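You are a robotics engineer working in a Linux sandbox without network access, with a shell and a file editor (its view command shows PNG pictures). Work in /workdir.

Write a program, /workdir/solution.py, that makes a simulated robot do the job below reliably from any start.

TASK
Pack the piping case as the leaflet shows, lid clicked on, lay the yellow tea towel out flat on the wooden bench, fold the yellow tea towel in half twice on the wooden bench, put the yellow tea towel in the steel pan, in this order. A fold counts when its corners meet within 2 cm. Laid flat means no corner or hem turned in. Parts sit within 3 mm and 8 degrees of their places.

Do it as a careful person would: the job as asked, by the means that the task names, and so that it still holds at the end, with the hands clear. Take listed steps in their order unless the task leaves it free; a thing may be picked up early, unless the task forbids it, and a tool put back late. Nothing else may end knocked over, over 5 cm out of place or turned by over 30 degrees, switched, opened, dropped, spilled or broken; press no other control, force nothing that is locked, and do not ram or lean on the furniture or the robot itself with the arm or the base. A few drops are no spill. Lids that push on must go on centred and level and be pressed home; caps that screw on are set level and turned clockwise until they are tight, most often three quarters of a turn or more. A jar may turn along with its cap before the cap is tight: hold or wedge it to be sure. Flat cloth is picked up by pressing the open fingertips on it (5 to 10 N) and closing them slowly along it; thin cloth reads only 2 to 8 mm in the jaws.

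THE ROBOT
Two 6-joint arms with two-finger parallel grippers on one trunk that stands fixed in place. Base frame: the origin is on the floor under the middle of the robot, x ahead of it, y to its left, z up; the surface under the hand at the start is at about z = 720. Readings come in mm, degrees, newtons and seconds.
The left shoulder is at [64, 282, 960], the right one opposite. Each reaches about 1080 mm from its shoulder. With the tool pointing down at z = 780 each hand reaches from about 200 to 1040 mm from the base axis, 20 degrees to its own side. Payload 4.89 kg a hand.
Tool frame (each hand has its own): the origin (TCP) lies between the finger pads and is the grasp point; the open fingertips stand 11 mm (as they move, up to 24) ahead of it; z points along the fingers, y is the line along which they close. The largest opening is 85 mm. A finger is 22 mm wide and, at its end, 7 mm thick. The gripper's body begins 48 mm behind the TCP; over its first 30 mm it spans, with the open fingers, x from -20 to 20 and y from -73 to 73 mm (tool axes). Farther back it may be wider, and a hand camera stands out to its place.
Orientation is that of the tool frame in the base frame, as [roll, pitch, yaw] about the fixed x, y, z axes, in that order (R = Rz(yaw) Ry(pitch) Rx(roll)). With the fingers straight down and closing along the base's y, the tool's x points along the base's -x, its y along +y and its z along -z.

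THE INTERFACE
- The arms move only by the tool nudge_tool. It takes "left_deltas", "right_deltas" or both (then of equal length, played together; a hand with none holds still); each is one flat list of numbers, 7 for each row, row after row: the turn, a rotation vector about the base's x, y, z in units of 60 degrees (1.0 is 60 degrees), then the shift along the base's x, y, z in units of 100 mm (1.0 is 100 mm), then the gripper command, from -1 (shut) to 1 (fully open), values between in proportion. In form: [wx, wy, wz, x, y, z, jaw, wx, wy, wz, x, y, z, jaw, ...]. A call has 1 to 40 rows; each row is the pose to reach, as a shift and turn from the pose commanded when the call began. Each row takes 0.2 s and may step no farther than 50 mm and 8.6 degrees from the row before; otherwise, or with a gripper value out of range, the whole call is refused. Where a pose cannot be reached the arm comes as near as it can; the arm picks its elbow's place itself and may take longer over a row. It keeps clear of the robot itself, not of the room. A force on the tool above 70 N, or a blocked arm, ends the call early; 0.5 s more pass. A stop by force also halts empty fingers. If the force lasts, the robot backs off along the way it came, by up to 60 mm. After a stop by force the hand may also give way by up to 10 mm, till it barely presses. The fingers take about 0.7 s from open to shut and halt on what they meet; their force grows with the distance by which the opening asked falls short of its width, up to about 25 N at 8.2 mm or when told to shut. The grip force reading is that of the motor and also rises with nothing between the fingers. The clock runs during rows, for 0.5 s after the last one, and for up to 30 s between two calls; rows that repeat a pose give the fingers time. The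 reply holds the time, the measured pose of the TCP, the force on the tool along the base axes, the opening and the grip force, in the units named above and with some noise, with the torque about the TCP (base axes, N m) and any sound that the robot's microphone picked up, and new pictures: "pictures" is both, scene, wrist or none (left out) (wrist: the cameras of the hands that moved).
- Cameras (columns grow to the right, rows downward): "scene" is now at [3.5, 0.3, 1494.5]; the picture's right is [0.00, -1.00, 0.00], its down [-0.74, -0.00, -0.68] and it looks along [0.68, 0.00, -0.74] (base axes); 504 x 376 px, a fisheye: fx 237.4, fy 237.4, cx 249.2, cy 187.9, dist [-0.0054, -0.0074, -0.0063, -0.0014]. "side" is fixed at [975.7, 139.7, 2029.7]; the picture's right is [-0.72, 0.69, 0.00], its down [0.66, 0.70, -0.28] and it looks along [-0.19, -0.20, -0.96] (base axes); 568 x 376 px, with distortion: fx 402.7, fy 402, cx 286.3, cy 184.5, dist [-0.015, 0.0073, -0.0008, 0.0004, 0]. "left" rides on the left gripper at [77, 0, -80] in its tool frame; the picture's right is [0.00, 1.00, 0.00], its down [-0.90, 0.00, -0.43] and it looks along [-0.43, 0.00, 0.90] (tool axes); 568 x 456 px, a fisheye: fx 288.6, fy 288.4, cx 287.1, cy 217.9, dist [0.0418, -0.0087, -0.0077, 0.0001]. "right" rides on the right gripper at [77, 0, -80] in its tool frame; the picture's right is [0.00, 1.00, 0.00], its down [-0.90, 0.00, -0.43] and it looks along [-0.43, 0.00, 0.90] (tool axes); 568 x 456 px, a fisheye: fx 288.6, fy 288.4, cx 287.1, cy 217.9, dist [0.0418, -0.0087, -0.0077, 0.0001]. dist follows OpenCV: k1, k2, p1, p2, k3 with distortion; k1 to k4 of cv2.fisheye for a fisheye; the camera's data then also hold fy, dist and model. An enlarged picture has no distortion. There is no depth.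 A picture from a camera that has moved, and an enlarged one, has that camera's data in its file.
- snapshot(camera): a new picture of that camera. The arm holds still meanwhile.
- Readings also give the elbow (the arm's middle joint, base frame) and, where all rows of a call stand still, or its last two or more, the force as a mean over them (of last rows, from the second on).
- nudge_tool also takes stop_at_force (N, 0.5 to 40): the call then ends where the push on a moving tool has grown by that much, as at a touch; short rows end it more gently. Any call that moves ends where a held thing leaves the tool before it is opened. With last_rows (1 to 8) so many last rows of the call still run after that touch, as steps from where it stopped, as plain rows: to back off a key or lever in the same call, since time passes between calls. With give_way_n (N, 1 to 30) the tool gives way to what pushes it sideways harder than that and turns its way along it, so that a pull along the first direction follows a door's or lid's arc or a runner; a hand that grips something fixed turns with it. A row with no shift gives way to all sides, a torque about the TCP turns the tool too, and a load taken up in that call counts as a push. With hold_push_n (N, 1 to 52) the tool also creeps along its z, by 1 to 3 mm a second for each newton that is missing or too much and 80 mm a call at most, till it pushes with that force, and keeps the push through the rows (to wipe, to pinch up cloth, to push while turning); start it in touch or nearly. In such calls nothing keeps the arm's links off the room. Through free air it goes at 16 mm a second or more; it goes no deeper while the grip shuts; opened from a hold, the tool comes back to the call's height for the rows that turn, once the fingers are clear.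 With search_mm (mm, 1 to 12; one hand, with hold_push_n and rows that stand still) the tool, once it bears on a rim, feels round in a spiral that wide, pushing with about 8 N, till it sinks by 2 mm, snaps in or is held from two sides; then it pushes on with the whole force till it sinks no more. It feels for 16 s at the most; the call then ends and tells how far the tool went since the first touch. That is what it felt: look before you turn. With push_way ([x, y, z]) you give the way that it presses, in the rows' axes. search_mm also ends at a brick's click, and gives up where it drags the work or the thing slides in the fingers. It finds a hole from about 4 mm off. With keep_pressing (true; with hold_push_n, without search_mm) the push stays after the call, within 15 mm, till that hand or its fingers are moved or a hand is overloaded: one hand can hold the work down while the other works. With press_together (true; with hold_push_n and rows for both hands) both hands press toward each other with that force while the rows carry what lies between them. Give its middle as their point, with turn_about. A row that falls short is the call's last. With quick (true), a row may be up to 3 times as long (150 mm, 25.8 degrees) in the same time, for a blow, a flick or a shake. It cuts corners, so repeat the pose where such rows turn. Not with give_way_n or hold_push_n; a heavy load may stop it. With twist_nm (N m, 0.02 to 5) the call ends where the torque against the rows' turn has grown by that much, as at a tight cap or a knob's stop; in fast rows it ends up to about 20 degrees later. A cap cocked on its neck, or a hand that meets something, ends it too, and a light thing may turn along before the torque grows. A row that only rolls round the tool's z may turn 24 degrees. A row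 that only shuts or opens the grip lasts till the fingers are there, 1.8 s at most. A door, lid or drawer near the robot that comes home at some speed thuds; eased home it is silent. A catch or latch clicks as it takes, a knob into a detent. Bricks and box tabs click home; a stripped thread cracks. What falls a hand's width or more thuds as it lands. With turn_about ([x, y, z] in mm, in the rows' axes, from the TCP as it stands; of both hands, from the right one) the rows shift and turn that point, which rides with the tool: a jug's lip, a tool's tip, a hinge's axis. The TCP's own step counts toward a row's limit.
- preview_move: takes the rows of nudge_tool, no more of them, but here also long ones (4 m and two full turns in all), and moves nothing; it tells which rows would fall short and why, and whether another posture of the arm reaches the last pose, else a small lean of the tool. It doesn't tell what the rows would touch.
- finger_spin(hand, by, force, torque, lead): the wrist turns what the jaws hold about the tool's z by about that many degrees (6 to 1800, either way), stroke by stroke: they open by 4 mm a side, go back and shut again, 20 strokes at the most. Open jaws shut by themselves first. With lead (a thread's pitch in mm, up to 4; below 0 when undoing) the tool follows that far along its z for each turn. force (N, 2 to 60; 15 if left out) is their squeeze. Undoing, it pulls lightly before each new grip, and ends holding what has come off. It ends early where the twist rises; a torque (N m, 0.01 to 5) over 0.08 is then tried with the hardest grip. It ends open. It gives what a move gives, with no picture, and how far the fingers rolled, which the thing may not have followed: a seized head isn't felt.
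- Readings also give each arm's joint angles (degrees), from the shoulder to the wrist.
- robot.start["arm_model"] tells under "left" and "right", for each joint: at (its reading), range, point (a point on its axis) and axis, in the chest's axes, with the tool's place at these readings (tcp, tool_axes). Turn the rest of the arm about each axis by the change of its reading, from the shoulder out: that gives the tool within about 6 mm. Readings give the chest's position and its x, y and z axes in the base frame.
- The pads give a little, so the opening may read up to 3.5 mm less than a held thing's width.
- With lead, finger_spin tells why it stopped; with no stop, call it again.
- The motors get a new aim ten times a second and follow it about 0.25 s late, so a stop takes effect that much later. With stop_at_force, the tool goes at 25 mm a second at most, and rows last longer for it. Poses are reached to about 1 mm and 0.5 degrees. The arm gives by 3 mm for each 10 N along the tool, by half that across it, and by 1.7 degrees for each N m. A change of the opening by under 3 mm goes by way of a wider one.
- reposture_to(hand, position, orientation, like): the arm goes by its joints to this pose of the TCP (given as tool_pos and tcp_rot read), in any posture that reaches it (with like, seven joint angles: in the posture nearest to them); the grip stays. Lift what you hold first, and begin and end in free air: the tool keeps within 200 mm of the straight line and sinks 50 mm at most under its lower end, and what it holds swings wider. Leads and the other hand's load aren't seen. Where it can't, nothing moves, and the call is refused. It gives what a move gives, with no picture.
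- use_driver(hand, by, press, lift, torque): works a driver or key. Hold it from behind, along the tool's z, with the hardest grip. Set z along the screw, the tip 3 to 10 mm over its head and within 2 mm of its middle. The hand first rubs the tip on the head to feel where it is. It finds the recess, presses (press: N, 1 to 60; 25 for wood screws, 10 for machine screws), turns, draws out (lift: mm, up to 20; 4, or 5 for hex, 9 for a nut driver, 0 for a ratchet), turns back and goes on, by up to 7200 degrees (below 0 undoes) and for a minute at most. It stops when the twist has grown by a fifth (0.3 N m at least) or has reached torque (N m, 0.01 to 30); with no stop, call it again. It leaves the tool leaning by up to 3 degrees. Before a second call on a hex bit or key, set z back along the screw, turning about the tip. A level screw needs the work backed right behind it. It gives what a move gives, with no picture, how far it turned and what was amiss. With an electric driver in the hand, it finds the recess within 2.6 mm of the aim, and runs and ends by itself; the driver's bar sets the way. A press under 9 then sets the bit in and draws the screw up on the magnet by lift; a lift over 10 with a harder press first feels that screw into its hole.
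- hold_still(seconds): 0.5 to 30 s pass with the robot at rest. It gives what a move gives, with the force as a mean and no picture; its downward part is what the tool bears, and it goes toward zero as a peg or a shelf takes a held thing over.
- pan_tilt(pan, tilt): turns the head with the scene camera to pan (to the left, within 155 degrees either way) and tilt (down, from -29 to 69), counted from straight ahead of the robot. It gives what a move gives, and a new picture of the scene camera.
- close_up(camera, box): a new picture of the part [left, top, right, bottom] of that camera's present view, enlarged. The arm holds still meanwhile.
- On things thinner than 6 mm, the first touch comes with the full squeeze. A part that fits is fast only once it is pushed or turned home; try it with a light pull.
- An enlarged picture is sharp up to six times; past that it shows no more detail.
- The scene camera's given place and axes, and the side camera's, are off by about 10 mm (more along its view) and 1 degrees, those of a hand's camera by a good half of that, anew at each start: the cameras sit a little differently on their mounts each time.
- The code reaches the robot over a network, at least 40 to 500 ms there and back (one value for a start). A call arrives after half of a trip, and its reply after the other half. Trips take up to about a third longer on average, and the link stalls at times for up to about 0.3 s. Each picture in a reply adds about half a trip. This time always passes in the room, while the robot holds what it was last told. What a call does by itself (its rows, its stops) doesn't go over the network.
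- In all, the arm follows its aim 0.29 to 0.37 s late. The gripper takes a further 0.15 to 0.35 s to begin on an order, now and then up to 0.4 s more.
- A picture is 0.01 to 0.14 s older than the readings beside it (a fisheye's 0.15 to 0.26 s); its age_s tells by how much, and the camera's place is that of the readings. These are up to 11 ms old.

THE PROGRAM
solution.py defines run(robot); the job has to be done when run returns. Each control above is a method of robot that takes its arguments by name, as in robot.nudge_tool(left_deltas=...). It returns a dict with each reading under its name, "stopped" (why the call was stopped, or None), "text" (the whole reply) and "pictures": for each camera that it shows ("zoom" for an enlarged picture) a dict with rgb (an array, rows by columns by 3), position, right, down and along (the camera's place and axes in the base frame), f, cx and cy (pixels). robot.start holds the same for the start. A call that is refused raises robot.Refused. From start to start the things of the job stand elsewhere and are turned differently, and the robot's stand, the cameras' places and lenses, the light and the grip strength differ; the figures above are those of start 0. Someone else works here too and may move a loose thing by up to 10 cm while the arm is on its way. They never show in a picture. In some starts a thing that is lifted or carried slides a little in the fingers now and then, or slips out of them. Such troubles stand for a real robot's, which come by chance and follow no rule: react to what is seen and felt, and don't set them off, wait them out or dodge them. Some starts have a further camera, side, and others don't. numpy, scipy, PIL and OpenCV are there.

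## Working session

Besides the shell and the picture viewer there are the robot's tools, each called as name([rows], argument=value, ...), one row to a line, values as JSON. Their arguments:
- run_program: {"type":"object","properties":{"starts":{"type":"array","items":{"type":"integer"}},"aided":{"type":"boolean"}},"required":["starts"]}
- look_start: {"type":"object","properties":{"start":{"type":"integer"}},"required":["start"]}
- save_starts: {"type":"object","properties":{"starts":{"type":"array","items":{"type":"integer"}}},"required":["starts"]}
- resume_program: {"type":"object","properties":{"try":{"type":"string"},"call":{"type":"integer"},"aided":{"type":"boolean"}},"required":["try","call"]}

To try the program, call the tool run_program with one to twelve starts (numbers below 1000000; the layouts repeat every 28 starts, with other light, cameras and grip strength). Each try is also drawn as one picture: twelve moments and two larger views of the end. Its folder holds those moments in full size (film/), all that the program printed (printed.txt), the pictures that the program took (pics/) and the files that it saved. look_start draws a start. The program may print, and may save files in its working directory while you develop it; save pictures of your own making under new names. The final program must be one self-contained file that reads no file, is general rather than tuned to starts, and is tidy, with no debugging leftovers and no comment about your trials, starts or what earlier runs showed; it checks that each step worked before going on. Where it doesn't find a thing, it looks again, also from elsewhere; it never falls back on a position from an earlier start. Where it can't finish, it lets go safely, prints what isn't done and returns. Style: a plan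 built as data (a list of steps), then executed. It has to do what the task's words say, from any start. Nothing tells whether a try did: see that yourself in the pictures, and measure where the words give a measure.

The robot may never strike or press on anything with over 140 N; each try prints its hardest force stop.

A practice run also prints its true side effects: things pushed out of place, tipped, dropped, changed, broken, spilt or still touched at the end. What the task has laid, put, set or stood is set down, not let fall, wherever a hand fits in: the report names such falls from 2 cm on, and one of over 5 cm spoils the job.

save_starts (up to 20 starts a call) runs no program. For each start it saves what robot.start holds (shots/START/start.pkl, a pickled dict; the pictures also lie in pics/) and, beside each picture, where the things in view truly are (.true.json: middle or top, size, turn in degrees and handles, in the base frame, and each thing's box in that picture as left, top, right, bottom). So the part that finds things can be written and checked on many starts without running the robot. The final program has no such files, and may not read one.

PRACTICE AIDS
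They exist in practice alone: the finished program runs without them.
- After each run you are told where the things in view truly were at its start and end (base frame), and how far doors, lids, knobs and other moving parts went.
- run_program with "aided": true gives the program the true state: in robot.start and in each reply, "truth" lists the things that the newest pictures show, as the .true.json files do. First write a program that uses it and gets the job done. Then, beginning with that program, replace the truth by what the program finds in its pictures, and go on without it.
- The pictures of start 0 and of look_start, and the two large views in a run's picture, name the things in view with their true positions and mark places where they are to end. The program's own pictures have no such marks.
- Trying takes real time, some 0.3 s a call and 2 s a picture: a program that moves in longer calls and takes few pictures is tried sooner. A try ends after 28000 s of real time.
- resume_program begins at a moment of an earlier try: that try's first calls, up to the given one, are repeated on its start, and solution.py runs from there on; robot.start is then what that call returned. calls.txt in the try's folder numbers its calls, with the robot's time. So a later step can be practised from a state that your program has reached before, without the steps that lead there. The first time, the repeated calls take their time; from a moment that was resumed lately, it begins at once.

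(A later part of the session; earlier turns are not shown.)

```bash
cd /workdir; cat src/j_hands.py
```

```text
# ---------------------------------------------------------------- handling cloth

class ClothHands:
    """Looks at the towel, pinches it up, carries it and lays it down."""

    PRESS = dict(hold_push_n=7.0, push_way=[0, 0, -1])
    STROKE = dict(hold_push_n=3.5, push_way=[0, 0, -1])

    def __init__(self, rig, scene):
        self.rig, self.scene, self.planner = rig, scene, Planner(rig)
        self.holding, self.pinched = {}, {}

    @property
    def cloth(self):
        return self.scene.things["towel"]

    def watch(self, place=None):
        """The towel's outline. While a hand holds the towel, one picture of the given place has to do."""
        rig, views, cloth = self.rig, [], None
        place = self.cloth.middle if place is None else place
        for _ in range(1 if self.holding else 3):
            view = rig.look_at(place, 330.0 if self.holding else 440.0, [hand for hand in HANDS if hand not in self.holding], aim=12.0)
            views += [view] if view else []
            cloth = self.scene.find_towel(views) if views else None
            if cloth is None or cloth.sure.mean() > 0.995:
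                break
            place = (cloth.middle + cloth.outline[~cloth.sure].mean(0)) / 2
        if cloth is None and not self.holding:
            cloth = self.scene.find_towel(self.scene.overview())
        if cloth is None:
            raise Missed("the towel is not in sight")
        if self.scene.is_closed:
            self.scene.find_pan(views, 0.7, self.scene.things["pan"].pose.p)
            self.scene.follow_closed_case(views)
        return cloth

    def placements(self, taken, needed, wanted, turn_step, cell):
        """Frames on the bench, spread evenly, in which the `needed` rectangle is free: each with a cost that is low
        where the `wanted` one has room to spare. A rectangle is given as where it begins and ends along x, and its width."""
        def rim(begin, end, width):
            corners = np.array([[begin, -width / 2, 0], [end, -width / 2, 0], [end, width / 2, 0], [begin, width / 2, 0]])
            return np.vstack([np.linspace(a, b, 6, endpoint=False) for a, b in zip(corners, np.roll(corners, -1, 0))])

        bench, found = self.scene.bench, {}
        places = np.array([(back - BENCH[0] / 2, left, 0) for back in range(14, 470, 8) for left in range(-440, 441, 8)], float)
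        origins = bench.pose.to_base(places) * [1, 1, 0] + UP * self.scene.floor
        for yaw in bench.yaw + np.arange(0, 360, turn_step):
            axes = level_frame(np.zeros(3), yaw)
            usable = np.flatnonzero(taken.plan_distance(origins[:, None] + axes.to_base(rim(*needed))).min(1) > 4)
            spare = taken.plan_distance(origins[usable, None] + axes.to_base(rim(*wanted)))
            costs = np.clip(24 - spare.min(1), 0, 30) + 0.8 * np.clip(-spare, 0, 80).mean(1)
            for cost, k in sorted(zip(costs, usable), key=lambda entry: entry[0]):
                found.setdefault((yaw, *((places[k, :2] + [BENCH[0] / 2, cell / 2]) // cell)), (level_frame(origins[k], yaw), cost))
        return list(found.values())

    def run_in_over_edge(self, frame, width):
        """How far short of this frame hanging cloth is clear of the bench's front edge; None if that is no way to it."""
        back = self.scene.bench.pose.to_local(frame.to_base([[0, -width / 2, 0], [0, width / 2, 0]]))[:, 0] + BENCH[0] / 2
        outward = frame.r[:, 0] @ self.scene.bench.pose.r[:, 0]
        return (back.max() + 40) / outward if outward > 0.93 and back.min() < 60 else None

    # ---- pinching

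    def nip(self, hand, tool, opening, anchor):
        """Presses the open fingertips on the cloth and closes them slowly; tells how thick the cloth between them is."""
        def closing(width):
            if anchor is None:
                return tool
            axes = turn(np.cross(UP, anchor), -min(math.degrees(math.atan(4.5 / (width + 7))), 12)) @ tool.r
            tips = tool.advanced(finger_reach(opening)).p + anchor * (opening - width) / 2
            return Pose(at_height(tips - axes[:, 2] * finger_reach(width), tool.p[2]), axes)

        rig = self.rig
        rig.move({hand: [closing(opening).shifted(UP * 18)]}, 30.0, opening, settle=1)
        rig.move({hand: [closing(opening).shifted(UP * -8)]}, 4.0, stop_at_force=4.0)
        tool = Pose(at_height(tool.p, rig.pose(hand).p[2]), tool.r)
        widths = [opening] + list(np.linspace(opening, 8 if anchor is None else 12, int(opening / 6)))
        rig.play({hand: [(closing(width), width) for width in widths]}, **self.PRESS)
        rig.jaws([hand], 0.0, **self.PRESS)
        for _ in range(3):
            if anchor is None and rig.squeeze(hand) < 17:
                rig.play({hand: [(rig.pose(hand).shifted(UP * 1.5), 3.5)]})
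                rig.jaws([hand], 0.0)
        return rig.width(hand)

    def smooth_out(self, hand, opening, creep=np.zeros(3)):
        """Opens the fingers while they bear on the cloth, which spreads the ridge that they have made."""
        rig = self.rig
        with contextlib.suppress(Dropped):
            rig.move({hand: [rig.pose(hand).shifted(UP * -14)]}, 3.0, stop_at_force=2.5)
            rig.play({hand: [(rig.pose(hand).shifted(creep * share), opening * share) for share in np.linspace(0, 1.2, 10).clip(0, 1)]},
                     **self.STROKE)
        rig.jaws([hand], opening)

    def drag(self, start, by):
        """Presses shut fingertips on the cloth and slides it along the bench."""
        rig, ways = self.rig, []
        for hand, swing in itertools.product(HANDS, (0, 45, -45)):
            yaw = bearing(start - rig.arms[hand].base) + swing
            cost, tracks, _ = self.planner.best_way([{hand: Aim(point, yaw, 0.0, True)} for point in (start, start + by)], {hand: 0})
            if tracks:
                ways.append((cost + 0.1 * abs(swing) + 12 * rig.is_parked(hand), hand, tracks[hand][0]))
        ways = [(hand, tool.shifted(UP * 45)) for _, hand, tool in sorted(ways, key=lambda way: way[0])]
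        hand = rig.travel_to_any(ways, 12.0, margin=5.0, ignore=("towel",))
        if hand is None:
            raise Unreachable("no hand can get at the towel's corner")
        rig.move({hand: [rig.pose(hand).shifted(UP * -33)]}, 20.0, 0.0)
        rig.move({hand: [rig.pose(hand).shifted(UP * -22)]}, 4.0, stop_at_force=2.5)
        shares = np.concatenate([[0, 0], np.linspace(0, 1, 3 + int(np.linalg.norm(by) / 6)), [1]])
        rig.play({hand: [(rig.pose(hand).shifted(by * share), 0.0) for share in shares]}, **self.STROKE)
        rig.shift(hand, UP * 25, speed=15.0)
        rig.move({hand: [rig.pose(hand).shifted(UP * 35)]}, opening=12.0)

    def displacement(self, hand, around, radius):
        """How far the towel's outline near a point has moved since it was last watched."""
        sheet = Sheet.around(at_height(around, self.cloth.middle[2]), (2 * radius + 40,) * 2, 2.0)
        newer = Cloth.find(self.scene.without([self.rig.look(hand)], "leaflet", "case", "lid"), sheet)
        shift = newer and self.cloth.shift_to(newer, sheet.frame.p, radius)
        if shift is None:
            raise Displaced("the towel is not where it was")
        return shift

    def pinch(self, hand, scheme):
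        rig, aim, tool = self.rig, scheme.pinches[hand], scheme.lifting[hand][0]
        rig.travel(hand, tool.shifted(UP * HOVER), opening=aim.opening, settle=1)
        if scheme.at_corners:
            tool = tool.shifted(self.displacement(hand, aim.point + heading(aim.yaw) * 20, 65.0))
        elif not self.holding and np.linalg.norm(self.displacement(hand, aim.point, 230.0)) > 9:
            raise Displaced("the towel is not where it was")
        for attempt in range(4 if aim.anchor is None else 1):
            opening = aim.opening + 4 * attempt
            with contextlib.suppress(Dropped):
                width = self.nip(hand, tool.shifted(heading(aim.yaw) * -5 * attempt), opening, aim.anchor)
                log('  PINCH',hand,attempt,width,rig.squeeze(hand))
                if width > (aim.thickness if attempt < 3 else HELD_WIDTH):
                    self.holding[hand], self.pinched[hand] = scheme.flips[hand], aim.point
                    return
            if rig.width(hand) > HELD_WIDTH and aim.anchor is None:
                self.smooth_out(hand, opening)
            rig.jaws([hand], rig.width(hand) + 8, wait=1)
            rig.shift(hand, UP * 25, speed=15.0)
        rig.rise([hand], self.scene.floor + 110)
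        raise Missed("the fingers do not get hold of the towel")

    def check_holds(self):
        if any(self.rig.width(hand) < HELD_WIDTH for hand in self.holding):
            raise Dropped("the towel has left the fingers")

    def release(self, hands, smoothing=False):
        """Lets go; with `smoothing`, the corners that have come down on the free bench are spread out."""
        rig = self.rig
        for hand in hands if smoothing else ():
            aim = Aim.of(rig.pose(hand), self.holding[hand])
            if aim.point[2] < self.scene.floor + 22 and self.scene.taken().plan_distance(aim.point + heading(aim.yaw) * 15) > 22:
                self.smooth_out(hand, RELEASE_OPENING, heading(aim.yaw) * 15)
        rig.jaws(hands, RELEASE_OPENING, over=3, wait=1)
        self.holding = {hand: flip for hand, flip in self.holding.items() if hand not in hands}
        rig.rise(hands, max(self.scene.floor + 120, *(rig.pose(hand).p[2] + 30 for hand in hands)))

    # ---- carrying

    @property
    def span(self):
        return dist(*(self.rig.fingertips(hand) for hand in HANDS))

    def stretch(self, longest):
        """Moves the hands apart till the cloth between them is taut."""
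        rig, apart = self.rig, unit(self.rig.fingertips("left") - self.rig.fingertips("right"))
        goals = {}
        for hand, side in zip(HANDS, (1, -1)):
            poses = [rig.pose(hand).shifted(apart * side * by) for by in np.linspace(0, max(longest - self.span, 10) / 2, 12)]
            usable = rig.arms[hand].fits(poses) & (rig.clearance(hand, poses, ignore=Planner.IGNORED) > 12)
            goals[hand] = [poses[int(np.argmin(np.append(usable[1:], False)))]]
        rig.move(goals, 2.5, stop_at_force=1.5)

    def replan(self, schemes, middle, taut):
        """The first of the schemes from where the hands are now, or else the best of the others that holds the cloth alike.
        Once the cloth is taut, its span tells which of them fit it."""
        sides = {hand: np.sign(left) for hand, (left, _) in schemes[0].hang.holds.items()}
        alike = [replace(scheme, pinches={}) for scheme in schemes
                 if sides == {hand: np.sign(left) for hand, (left, _) in scheme.hang.holds.items()}]
        span = self.span if taut and len(sides) == 2 else schemes[0].hang.span
        least = min(abs(scheme.hang.span - span) for scheme in alike)
        alike = [replace(scheme, hang=scheme.hang.spanning(self.span - 2)) if taut and len(sides) == 2 else scheme
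                 for scheme in alike if abs(scheme.hang.span - span) < least + 1]
        scheme = abs(schemes[0].hang.span - span) < least + 1 and self.planner.work_out(alike[0], middle, self.holding)
        scheme = scheme or self.planner.choose(alike, middle, self.holding)
        if scheme is None:
            raise Blocked("there is no way to lay the towel down")
        return scheme

    def lift(self, schemes, middle, speed, spares=()):
        """Takes the towel up, over `middle`, by the best of these schemes, and tells which that is.
        The `spares` are for the case that it turns out to hang otherwise than thought."""
        rig = self.rig
        scheme = self.planner.choose(schemes, middle, self.holding)
        if scheme is None:
            raise Unreachable("the hands have no way to take the towel")
        log('SCHEME',round(scheme.cost),{h:(np.round(a.point).astype(int).tolist(),round(a.yaw)) for h,a in scheme.pinches.items()},np.round(self.scene.bench.pose.to_local(scheme.lay.frame.p)[:2]+[347,0]),round(wrap(bearing(scheme.lay.frame.r[:,0])-self.scene.bench.yaw)),'edge' if scheme.lay.over_edge else '',scheme.lay.height,round(scheme.hang.span),{h[0]:[round(tilt_of(-q.r[:,2])) for q in scheme.lifting[h]+scheme.laying[h]] for h in scheme.lifting})
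        for hand in scheme.pinches:
            self.pinch(hand, scheme)
        if scheme.pinches:
            scheme = self.replan([scheme, *schemes], middle, not scheme.hang.loose)
        rig.move(scheme.lifting, speed, settle=2)
        if scheme.hang.loose:
            self.check_holds()
            self.stretch(max(other.hang.span for other in [scheme, *spares]) + 18)
            log('  span',round(self.span),'expected',round(scheme.hang.span))
            scheme = self.replan([scheme, *schemes, *spares], np.mean([rig.fingertips(hand) for hand in HANDS], 0), True)
            rig.move(scheme.lifting, speed, settle=1)
        self.check_holds()
        return scheme

    def lay(self, scheme, speed):
        self.rig.move(scheme.laying, speed, settle=1)
        self.check_holds()
```

```bash
cd /workdir; cat src/k_towel.py; cat src/z_plan.py
```

```text
# ---------------------------------------------------------------- the towel

LENGTH, WIDTH = 403.0, 305.0
DIAGONAL = math.hypot(LENGTH, WIDTH)
PINCH_OPENING = 48.0
CORNER_DEPTH = 37.0
HEM_INSET = 37.0
EDGE_INSET = 22.0


def hem_hangs(hem):
    return Hang.pairs(hem - 2 * HEM_INSET, 45, LENGTH + WIDTH - hem - HEM_INSET, loose=True)


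def corner_hang(hand):
    return Hang({hand: (0.0, 0.0)}, DIAGONAL - CORNER_DEPTH)


def corner_aim(cloth, corner):
    """The pinch across a corner, as near to its tip as both fingertips are on the cloth."""
    for depth in np.arange(CORNER_DEPTH, 76, 4):
        fingers = level_frame(corner.point, corner.yaw).to_base([(-depth, side * (PINCH_OPENING / 2 + 3), 0) for side in (-1, 1)])
        if cloth.plan_distance(fingers).max() < -2:
            break
    return Aim(corner.point - heading(corner.yaw) * depth - UP, corner.yaw, PINCH_OPENING, True)


def fold_pinches(frame, width):
    """The stations at which two hands can pinch the two ends of a fold that runs along the frame's y."""
    return [hang.station(frame, PINCH_OPENING, True) for hang in Hang.pairs(width - 2 * EDGE_INSET, 90, 0.0)]


def side_lengths(corners):
    return np.linalg.norm(corners - np.roll(corners, -1, 0), axis=1)


def long_side_first(corners):
    sides = side_lengths(corners)
    return np.roll(corners, int(sides[::2].sum() < sides[1::2].sum()), 0)


def pulls_to_rectangle(corners):
    """For each corner, the way to where the other three would have it if the towel lay flat."""
    model = np.array([0, LENGTH, LENGTH + WIDTH * 1j, WIDTH * 1j])
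    seen, pulls = corners[:, 0] + corners[:, 1] * 1j, []
    for k in range(4):
        others, ideal = np.delete(seen, k), np.delete(model, k)
        turned = np.vdot(ideal - ideal.mean(), others - others.mean())
        pulls.append(others.mean() + (model[k] - ideal.mean()) * turned / abs(turned) - seen[k])
    return np.column_stack([np.real(pulls), np.imag(pulls), np.zeros(4)])


class Spreader:
    """Lays the towel out flat.

    Hung from one corner and drawn out, it shows the opposite corner; laid down from these two, it shows the other two.
    Laid down from the ends of a hem it comes out nearly flat, and the waves that are left are pulled out by the corners.
    """

    SPEED = 36.0

    def __init__(self, hands):
        self.hands, self.scene = hands, hands.scene
        self.taken = self.last_lay = None
        self.was_flat = False

    # ---- where it can be laid

    def hem_schemes(self, hem):
        """The ways to lay it from the ends of a hem of this length: wholly on the free bench, where it can be folded,
        or, as a step on the way, with at least the half that trails there."""
        hands, depth, schemes = self.hands, LENGTH + WIDTH - hem, []
        for frame, cost in hands.placements(self.taken, (0, depth, hem), (0, depth, hem), 7.5, 45):
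            run_in = hands.run_in_over_edge(frame, hem)
            lay = Lay(frame, 2 * cost + (0 if run_in else 30), run_in or 30.0, 7.0, bool(run_in))
            sequels = fold_pinches(lay.at(depth / 2, turned=90 * (hem == LENGTH)), WIDTH)
            schemes += [Scheme(0.0, {}, hang, lay, sequels) for hang in hem_hangs(hem)]
        surcharge = 400 if self.last_lay and self.last_lay.height > 10 else 130
        for frame, cost in hands.placements(self.taken, (-25, 0.6 * depth, hem - 30), (-25, 0.6 * depth, hem), 22.5, 70):
            run_in = hands.run_in_over_edge(frame, hem)
            lay = Lay(frame, cost + surcharge, run_in or 45.0, 20.0, bool(run_in))
            schemes += [Scheme(0.0, {}, hang, lay, []) for hang in hem_hangs(hem)]
        return hands.planner.rank(schemes)

    def schemes_for_hem(self, schemes, right, left, holder=None):
        """These schemes for the hem between two corners, or between a corner and the fingertips of a hand that holds on."""
        outward, found = bearing(left.point - right.point) - 90, []
        for scheme in schemes:
            ends = {hand: left if side > 0 else right for hand, (side, _) in scheme.hang.holds.items()}
            swing = abs(wrap(bearing(scheme.lay.frame.r[:, 0]) - outward))
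            if swing < 125 and (holder is None or isinstance(ends.pop(holder), Aim)):
                found.append(replace(scheme, cost=0.2 * swing + 30 * sum(corner.flaw for corner in ends.values()),
                                     pinches={hand: corner_aim(self.hands.cloth, corner) for hand, corner in ends.items()}))
        return found

    def drawing_schemes(self, hand):
        """The ways to draw it out from one corner so that the other hand can take the corner that trails."""
        schemes, hang = [], corner_hang(hand)
        for frame, cost in self.hands.placements(self.taken, (-115, 190, 170), (-115, 330, 230), 30, 110):
            lay = Lay(frame, cost, 95.0, 130.0)
            trailing = Aim(lay.at(CORNER_DEPTH).p, bearing(-frame.r[:, 0]), PINCH_OPENING, True)
            aslant = abs(wrap(bearing(frame.r[:, 0]) - self.scene.bench.yaw - (90 if hand == "left" else -90)))
            if aslant < 125:
                schemes.append(Scheme(0.25 * aslant, {}, hang, lay, [{**lay.stations(hang)[-1], other(hand): trailing}]))
        return schemes

    def diagonal_schemes(self):
        """The ways to lay it from two opposite corners so that, with one of them still held, the other hand can take another."""
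        schemes, (holder,) = [], self.hands.holding
        for frame, cost in self.hands.placements(self.taken, (-14, 110, 300), (-14, 200, 420), 30, 80):
            run_in = self.hands.run_in_over_edge(frame, 140)
            outward = abs(wrap(bearing(-frame.r[:, 0]) - self.scene.bench.yaw))
            cost += (0 if run_in else 40) if VARIANT else 0.6 * outward
            for height, hang in itertools.product((45.0, 120.0), Hang.pairs(DIAGONAL - 2 * CORNER_DEPTH, 90, 232.0, loose=True)):
                lay = Lay(frame, cost + 0.15 * height, run_in + 25 if run_in else 70.0, height, bool(run_in))
                aim = Aim(lay.at(CORNER_DEPTH, np.sign(hang.holds[holder][0]) * 74).p, bearing(-frame.r[:, 0]), PINCH_OPENING, True)
                schemes.append(Scheme(0.0, {}, hang, lay, [{holder: lay.stations(hang)[-1][holder], other(holder): aim}]))
        return schemes

    # ---- the passes

    def carry(self, schemes, middle, spares=()):
        scheme = self.hands.lift([replace(scheme, at_corners=True) for scheme in schemes], middle, self.SPEED, spares)
        self.hands.lay(scheme, self.SPEED)
        return scheme

    def lift_by_corner(self, cloth, schemes, height):
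        """Lifts the towel by the corner that looks best; `schemes` holds those of each hand."""
        corners = sorted(cloth.corners(), key=lambda corner: 10 * min(corner.flaw, 4) - 0.12 * dist(corner.point, cloth.middle))
        log('CORNERS',[(np.round(c.point[:2]).astype(int).tolist(),round(c.yaw),round(c.flaw,1)) for c in corners])
        schemes = {hand: self.hands.planner.rank(schemes(hand))[:20] for hand in HANDS}
        for corner in corners:
            with contextlib.suppress(Unreachable):
                return self.hands.lift([replace(scheme, pinches={hand: corner_aim(cloth, corner)}, at_corners=True) for hand in HANDS
                                        for scheme in schemes[hand]], at_height(cloth.middle, self.scene.floor + height), self.SPEED)
        raise Unreachable("no corner of the towel is within reach")

    def lay_by_diagonal(self, drawn):
        """Takes the end that trails in the free hand and lays the towel down from both."""
        hands, (holder,) = self.hands, self.hands.holding
        cloth = hands.watch(drawn.lay.at(30).p)
        corners = [corner for corner in cloth.corners() if heading(corner.yaw) @ drawn.lay.frame.r[:, 0] < 0.2]
        log('ENDS',[(np.round(drawn.lay.frame.to_local(c.point)[:2]).astype(int).tolist(),round(c.flaw,1)) for c in corners])
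        if not corners:
            raise Missed("the towel's trailing end is not in sight")
        aim = corner_aim(cloth, max(corners, key=lambda corner: dist(corner.point, hands.rig.fingertips(holder))))
        middle = at_height((aim.point + hands.rig.fingertips(holder)) / 2, self.scene.floor + 230)
        return self.carry([replace(scheme, pinches={other(holder): aim}) for scheme in self.diagonal_schemes()], middle)

    def lay_by_next_corner(self, laid, holder):
        """After a diagonal lay: one hand holds on, the other takes the corner of the upper flap, and they lay the towel down."""
        hands = self.hands
        hands.release([other(holder)])
        held, cloth = Aim.of(hands.rig.pose(holder), hands.holding[holder]), hands.watch(laid.lay.at(50).p)
        corners = [corner for corner in cloth.corners() if dist(corner.point, laid.lay.frame.p) < 190 and corner.flaw < 3
                   and heading(corner.yaw) @ laid.lay.frame.r[:, 0] < -0.4]
        log('NEXT',holder,[(np.round(laid.lay.frame.to_local(c.point)[:2]).astype(int).tolist(),round(c.flaw,1),round(dist(c.point,held.point)),round(1000*cloth.edge_on_top(c),1)) for c in corners])
        schemes = {hem: self.hem_schemes(hem) for hem in (WIDTH, LENGTH)}
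        for corner in sorted(corners, key=lambda corner: corner.flaw - 500 * min(cloth.edge_on_top(corner), 0.006)):
            hems = sorted(schemes, key=lambda hem: abs(hem - 32 - dist(corner.point, held.point)))
            ends = (corner, held) if laid.hang.holds[holder][0] < 0 else (held, corner)
            with contextlib.suppress(Unreachable):
                return self.carry(self.schemes_for_hem(schemes[hems[0]], *ends, holder),
                                  at_height((corner.point + held.point) / 2, self.scene.floor + 280), schemes[hems[1]])
        raise Missed("no further corner of the towel is to be had")

    def open_out(self, cloth):
        hands, drawn = self.hands, self.lift_by_corner(cloth, self.drawing_schemes, 300.0)
        hands.lay(drawn, self.SPEED)
        for _ in range(2):
            (first,) = hands.holding
            laid = self.lay_by_diagonal(drawn)
            if laid.hang.span > DIAGONAL - 2 * CORNER_DEPTH - 60:
                return self.lay_by_next_corner(laid, first)
            hands.release([first])
            drawn = self.carry(self.drawing_schemes(other(first)), at_height(laid.lay.at(150).p, self.scene.floor + 330))
        raise Missed("the hands do not find opposite corners of the towel")

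    def lay_by_hem(self, cloth):
        """Lays the towel down from the ends of one of its hems; None if it shows none that the hands can take."""
        corners = [corner for corner in cloth.corners() if corner.flaw < 2.0 and self.scene.on_bench(4)(corner.point)]
        log('HEMS',[(np.round(c.point[:2]).astype(int).tolist(),round(c.yaw),round(c.flaw,1)) for c in cloth.corners()])
        laying, schemes = functools.cache(self.hem_schemes), []
        for (right, left), hem in itertools.product(itertools.permutations(corners, 2), (WIDTH, LENGTH)):
            outward, missing = bearing(left.point - right.point) - 90, hem - dist(right.point, left.point)
            if -15 < missing < 50 and max(abs(wrap(right.yaw - outward + 45)), abs(wrap(left.yaw - outward - 45))) < 28 \
                    and np.abs(cloth.plan_distance(np.linspace(right.point, left.point, 9))).max() < 30:
                schemes += [replace(scheme, cost=scheme.cost + 1.5 * abs(missing)) for scheme in self.schemes_for_hem(laying(hem), right, left)]
        with contextlib.suppress(Unreachable):
            return schemes and self.carry(schemes, at_height(cloth.middle, self.scene.floor + 230), laying(LENGTH) + laying(WIDTH))
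        return None

    def pull_flat(self, cloth):
        """Pulls the waves out of a towel that lies nearly flat; tells whether it lies flat on the free bench then."""
        records = []
        while True:
            frame = long_side_first(cloth.quadrangle())
            ways = [unit(unit(frame[k] - frame[k - 1]) + unit(frame[k] - frame[k - 3])) for k in range(4)]
            corners = np.array([cloth.outline[np.argmax(cloth.outline @ way)] + 1.5 * way for way in ways])
            pulls, rim = pulls_to_rectangle(corners), np.vstack([np.linspace(a, b, 16) for a, b in zip(frame, np.roll(frame, -1, 0))])
            needs = [np.linalg.norm(pull) if pull @ way > -0.3 * np.linalg.norm(pull) else 0.0 for pull, way in zip(pulls, ways)]
            records.append(sum(needs))
            blunt, wavy, room = cloth.plan_distance(frame).max(), np.abs(cloth.plan_distance(rim)).max(), self.taken.plan_distance(rim).min()
            log('FLAT?',np.round(side_lengths(corners)),'needs',np.round(needs),'blunt',round(blunt),'wavy',round(wavy),'area',round(cloth.area/LENGTH/WIDTH,3),'room',round(room),round(cloth.sure.mean(),3))
            if cloth.area < 0.76 * LENGTH * WIDTH or blunt > 32 or max(needs) > 75 or room < -8:
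                return False
            stalled = len(records) > 12 or min(records[-3:]) > min(records[:-3], default=np.inf) - 3
            if max(needs) < 6 or stalled:
                return max(needs) < 11 and blunt < 8 and wavy < 13
            k = int(np.argmax(needs))
            try:
                self.hands.drag(at_height(corners[k] - ways[k] * 27, self.scene.floor + 1), pulls[k] + unit(pulls[k]) * 1.5)
            except Unreachable:
                records += records[-1:] * 3
            cloth = self.hands.watch()

    def let_go(self):
        """Lays down what the hands still hold."""
        hands, rig = self.hands, self.hands.rig
        for hand in sorted(hands.holding, key=rig.width):
            high = rig.fingertips(hand)[2] > self.scene.floor + 45
            if len(hands.holding) == 1 and high and rig.width(hand) > HELD_WIDTH:
                with contextlib.suppress(Failed):
                    lays = [Lay(frame, cost, 0.0, 20.0, heaped=230.0)
                            for frame, cost in hands.placements(self.scene.taken(), (-70, 200, 150), (-110, 260, 240), 30, 110)]
                    self.carry([Scheme(0.0, {}, corner_hang(hand), lay, []) for lay in lays], rig.fingertips(hand) + UP * 30)
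            hands.release([hand])

    def uncover(self):
        """Lifts the towel, looks for tips where it lay, and lays it down clear of all tips."""
        scene, cloth = self.scene, self.hands.watch()
        places = [level_frame(cloth.middle + heading(yaw) * 230 + UP * 60, yaw) for yaw in range(0, 360, 30)]
        lays = [Lay(frame, 0.0, 0.0, 300.0, heaped=100.0) for frame in places if scene.bench.plan_distance(frame.p) < -40
                and min(scene.things[name].plan_distance(frame.p) for name in ("leaflet", "lid")) > 110]
        try:
            self.lift_by_corner(cloth, lambda hand: [Scheme(0.0, {}, corner_hang(hand), lay, []) for lay in lays], 520.0)
            view = self.hands.rig.look_at(cloth.middle, 380.0, [hand for hand in HANDS if hand not in self.hands.holding])
            if view:
                known = dict(scene.things)
                scene.find_towel([view])
                scene.find_tips([view])
                scene.things.update(known)
        finally:
            self.let_go()
        self.hands.watch(scene.bench.pose.to_base([-110, 0, 0]))

    def lay_flat(self):
        """If an earlier call has ended with the towel flat, it is laid down anew even if it still is."""
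        place, anew, self.last_lay = None, self.was_flat, None
        for _ in range(12):
            try:
                cloth, self.taken = self.hands.watch(place), self.scene.taken()
                if not anew and self.pull_flat(cloth):
                    self.was_flat = True
                    return
                scheme, anew = self.lay_by_hem(self.hands.cloth) or self.open_out(self.hands.cloth), False
                self.hands.release(HANDS, smoothing=True)
                self.last_lay, place = scheme.lay, scheme.lay.at(scheme.hang.drop / 2 + 20).p
            except (Missed, Dropped, Blocked) as trouble:
                log('TROUBLE',repr(trouble))
                self.let_go()
                place = None
        raise Failed("the towel does not lie flat")


class Folder:
    """Folds the towel by lifting it along its middle and laying it down again, and takes it to the pan."""

    HALF, QUARTER = LENGTH / 2 - 2, WIDTH / 2 - 3
    GATHER_OPENING = 64.0

    def __init__(self, hands):
        self.hands, self.scene = hands, hands.scene
        self.hems_side = self.corners_side = None

    def fold_schemes(self, cloth, lays, bias):
        """The ways to fold the towel across its longer sides; `lays` pairs each lay with its sequels. The half that will lie on top
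        is taken `bias` mm short, as it gains as much in the laying. Loose layers are pinched farther from their edge."""
        corners, layered, schemes = long_side_first(cloth.quadrangle()), self.hems_side is not None, []
        ends = np.array([corners[:2].mean(0), corners[2:].mean(0)])
        ends += [way * (EDGE_INSET + 10 * (layered and way @ self.hems_side < 0)) for way in map(unit, ends[::-1] - ends)]
        drop = side_lengths(corners)[::2].sum() / 4 - 2
        for yaw in bearing(ends[0] - ends[1]) + np.array([90, -90]):
            frame = level_frame(ends.mean(0) - heading(yaw) * bias - UP, yaw)
            for hang, (lay, sequels) in itertools.product(Hang.pairs(dist(*ends), 90, drop), lays):
                swing = abs(wrap(bearing(lay.frame.r[:, 0]) - yaw))
                pinches = {hand: replace(aim, thickness=3.2 if layered else HELD_WIDTH)
                           for hand, aim in hang.station(frame, PINCH_OPENING, True).items()}
                if swing < 130:
                    schemes.append(Scheme(0.25 * swing + 0.04 * dist(lay.frame.p, frame.p), pinches, hang, lay, sequels))
        return schemes, ends.mean(0) + UP * (drop + 25)

    def lift(self, schemes_for, speed):
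        """Takes the towel up; if it has been moved since it was watched, it is watched again."""
        for _ in range(2):
            with contextlib.suppress(Displaced):
                return self.hands.lift(*schemes_for(self.hands.cloth), speed)
            self.hands.watch()
        return self.hands.lift(*schemes_for(self.hands.cloth), speed)

    def fold(self, lays, bias, speed):
        scheme = self.lift(lambda cloth: self.fold_schemes(cloth, lays, bias), speed)
        self.hands.lay(scheme, speed)
        self.hands.release(HANDS)
        return scheme

    def check_fold(self, place, halved, across):
        """Layers that do not meet make the outline longer by half of what they miss, and wider by all of it."""
        corners = self.hands.watch(place).quadrangle()
        sides = np.sort(side_lengths(corners))
        log('FOLD?',np.round(sides),np.round(self.hands.cloth.plan_distance(corners),1))
        if np.hypot(2 * np.abs(sides[:2] - halved).max(), np.abs(sides[2:] - across).max()) > 200:
            raise Missed("the towel's corners do not meet")

    def fold_once(self):
        hands, lays, self.hems_side = self.hands, [], None
        for frame, cost in hands.placements(self.scene.taken(), (-16, self.HALF + 8, WIDTH + 8), (-30, self.HALF + 15, WIDTH + 30), 15, 70):
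            lay = Lay(frame, cost, 14.0, 6.0)
            lays.append((lay, fold_pinches(lay.at(self.HALF / 2, turned=90), self.HALF - 10)))
        lay = self.fold(lays, 0.0, 26.0).lay
        self.hems_side = -lay.frame.r[:, 0]
        self.check_fold(lay.at(self.HALF / 2).p, self.HALF, WIDTH)

    def fold_twice(self):
        hands, lays = self.hands, []
        carriers = [hand for hand in HANDS if np.isfinite(hands.planner.estimate([{hand: Aim(self.scene.things["pan"].pose.p, 0.0)}]))]
        for frame, cost in hands.placements(self.scene.taken(), (-8, self.QUARTER + 8, self.HALF + 50), (0, self.QUARTER + 30, self.HALF + 110), 15, 50):
            run_in = hands.run_in_over_edge(frame, self.HALF)
            cost += 0.5 * abs(wrap(bearing(frame.r[:, 0]) - self.scene.bench.yaw)) if run_in else 220
            lay = Lay(frame, cost, run_in or 25.0, 11.0, bool(run_in))
            lays.append((lay, [{hand: Aim(lay.at(30).p, bearing(frame.r[:, 0]), self.GATHER_OPENING, True)} for hand in carriers]))
        scheme = self.fold(lays, 5.0, 18.0)
        with_hems = max(HANDS, key=lambda hand: hands.pinched[hand] @ self.hems_side)
        self.corners_side = scheme.lay.frame.r @ [-1, np.sign(scheme.hang.holds[with_hems][0]), 0]
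        self.check_fold(scheme.lay.at(self.QUARTER / 2).p, self.QUARTER, self.HALF)

    def pan_schemes(self, cloth):
        """The ways to take all layers beside the towel's four corners, and to lay it in the pan with that end ahead."""
        corners, pan, schemes = cloth.quadrangle(), self.scene.things["pan"], []
        free, *neighbours = np.roll(corners, -int(np.argmax(corners @ self.corners_side)), 0)[[0, 1, 3]]
        short, long = sorted((corner - free for corner in neighbours), key=np.linalg.norm)
        inward = np.cross(UP, unit(short)) * np.sign(np.cross(short, long)[2])
        aim = Aim(free + unit(short) * 30 + inward * (self.GATHER_OPENING / 2 - 9), bearing(-short), self.GATHER_OPENING, True, inward, 6.0)
        far, middle = free + short + long, free + (short + long) / 2
        ahead = aim.point + inward * (self.GATHER_OPENING / 2 - 6) - far
        for hand, yaw in itertools.product(HANDS, pan.yaw + np.array([90, -90])):
            turned = turn(UP, yaw - bearing(long))
            frame = level_frame(at_height(pan.pose.p + turned @ (far - middle), self.scene.floor + 4), bearing(turned @ ahead))
            hang = Hang({hand: (0.0, wrap(aim.yaw - bearing(ahead)))}, np.linalg.norm(ahead))
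            schemes.append(Scheme(0.1 * abs(wrap(yaw - bearing(long))), {hand: aim}, hang, Lay(frame, 0.0, 5.0, 12.0), []))
        return schemes, middle + UP * 255

    def put_in_pan(self):
        hands, scene = self.hands, self.scene
        view = hands.rig.look_at(scene.things["pan"].pose.p, 400.0)
        if not (view and scene.find_pan([view])) and not scene.find_pan(scene.overview()):
            raise Failed("the pan is not in sight")
        hands.lay(self.lift(self.pan_schemes, 20.0), 18.0)
        hands.release(list(hands.holding))
        cloth = hands.watch(at_height(scene.things["pan"].pose.p, scene.floor))
        log('PAN?',np.round(scene.things["pan"].pose.to_local(cloth.quadrangle())[:,:2]).tolist())
        if scene.things["pan"].plan_distance(cloth.outline).max() > 10:
            raise Missed("the towel is not wholly in the pan")
# ---------------------------------------------------------------- the plan

@dataclass
class Step:
    """One step of the job. If it fails, the plan goes on from the step named `again_from`, or ends if there is none."""

    name: str
    action: object
    again_from: str = None


def build_plan(rig, scene, spreader):
    packer, folder = Packer(rig, scene, spreader.uncover), Folder(spreader.hands)
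    lay_flat = "lay the towel out flat"
    return [
        Step("find the things of the job", scene.survey),
        *(Step(f"put the {colour} tip on its peg", functools.partial(packer.pack_tip, colour)) for colour in COLOURS),
        Step("click the lid on", Closer(rig, scene).close),
        Step(lay_flat, spreader.lay_flat),
        Step("fold the towel in half", folder.fold_once, again_from=lay_flat),
        Step("fold the towel in half again", folder.fold_twice, again_from=lay_flat),
        Step("put the towel in the pan", folder.put_in_pan, again_from=lay_flat),
    ]


def execute(plan, let_go, restarts=4):
    """Runs the steps in their order; returns those that are not done."""
    names, index = [step.name for step in plan], 0
    while index < len(plan):
        step = plan[index]
        log('=====',step.name)
        try:
            step.action()
            index += 1
        except Failed as trouble:
            print(f"Could not {step.name}: {trouble}.")
            log('FAILED',repr(trouble))
            with contextlib.suppress(Failed):
                let_go()
            if step.again_from is None or restarts == 0:
                break
            index, restarts = names.index(step.again_from), restarts - 1
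    return names[index:]


def run(robot):
    rig = Rig(robot)
    scene = Scene(rig)
    spreader = Spreader(ClothHands(rig, scene))
    left_undone = execute(build_plan(rig, scene, spreader), spreader.let_go)
    for hand in HANDS * 2:
        with contextlib.suppress(Failed):
            rig.park(hand)
    print("Not done: " + "; ".join(left_undone) + "." if left_undone else "The job is done.")
```

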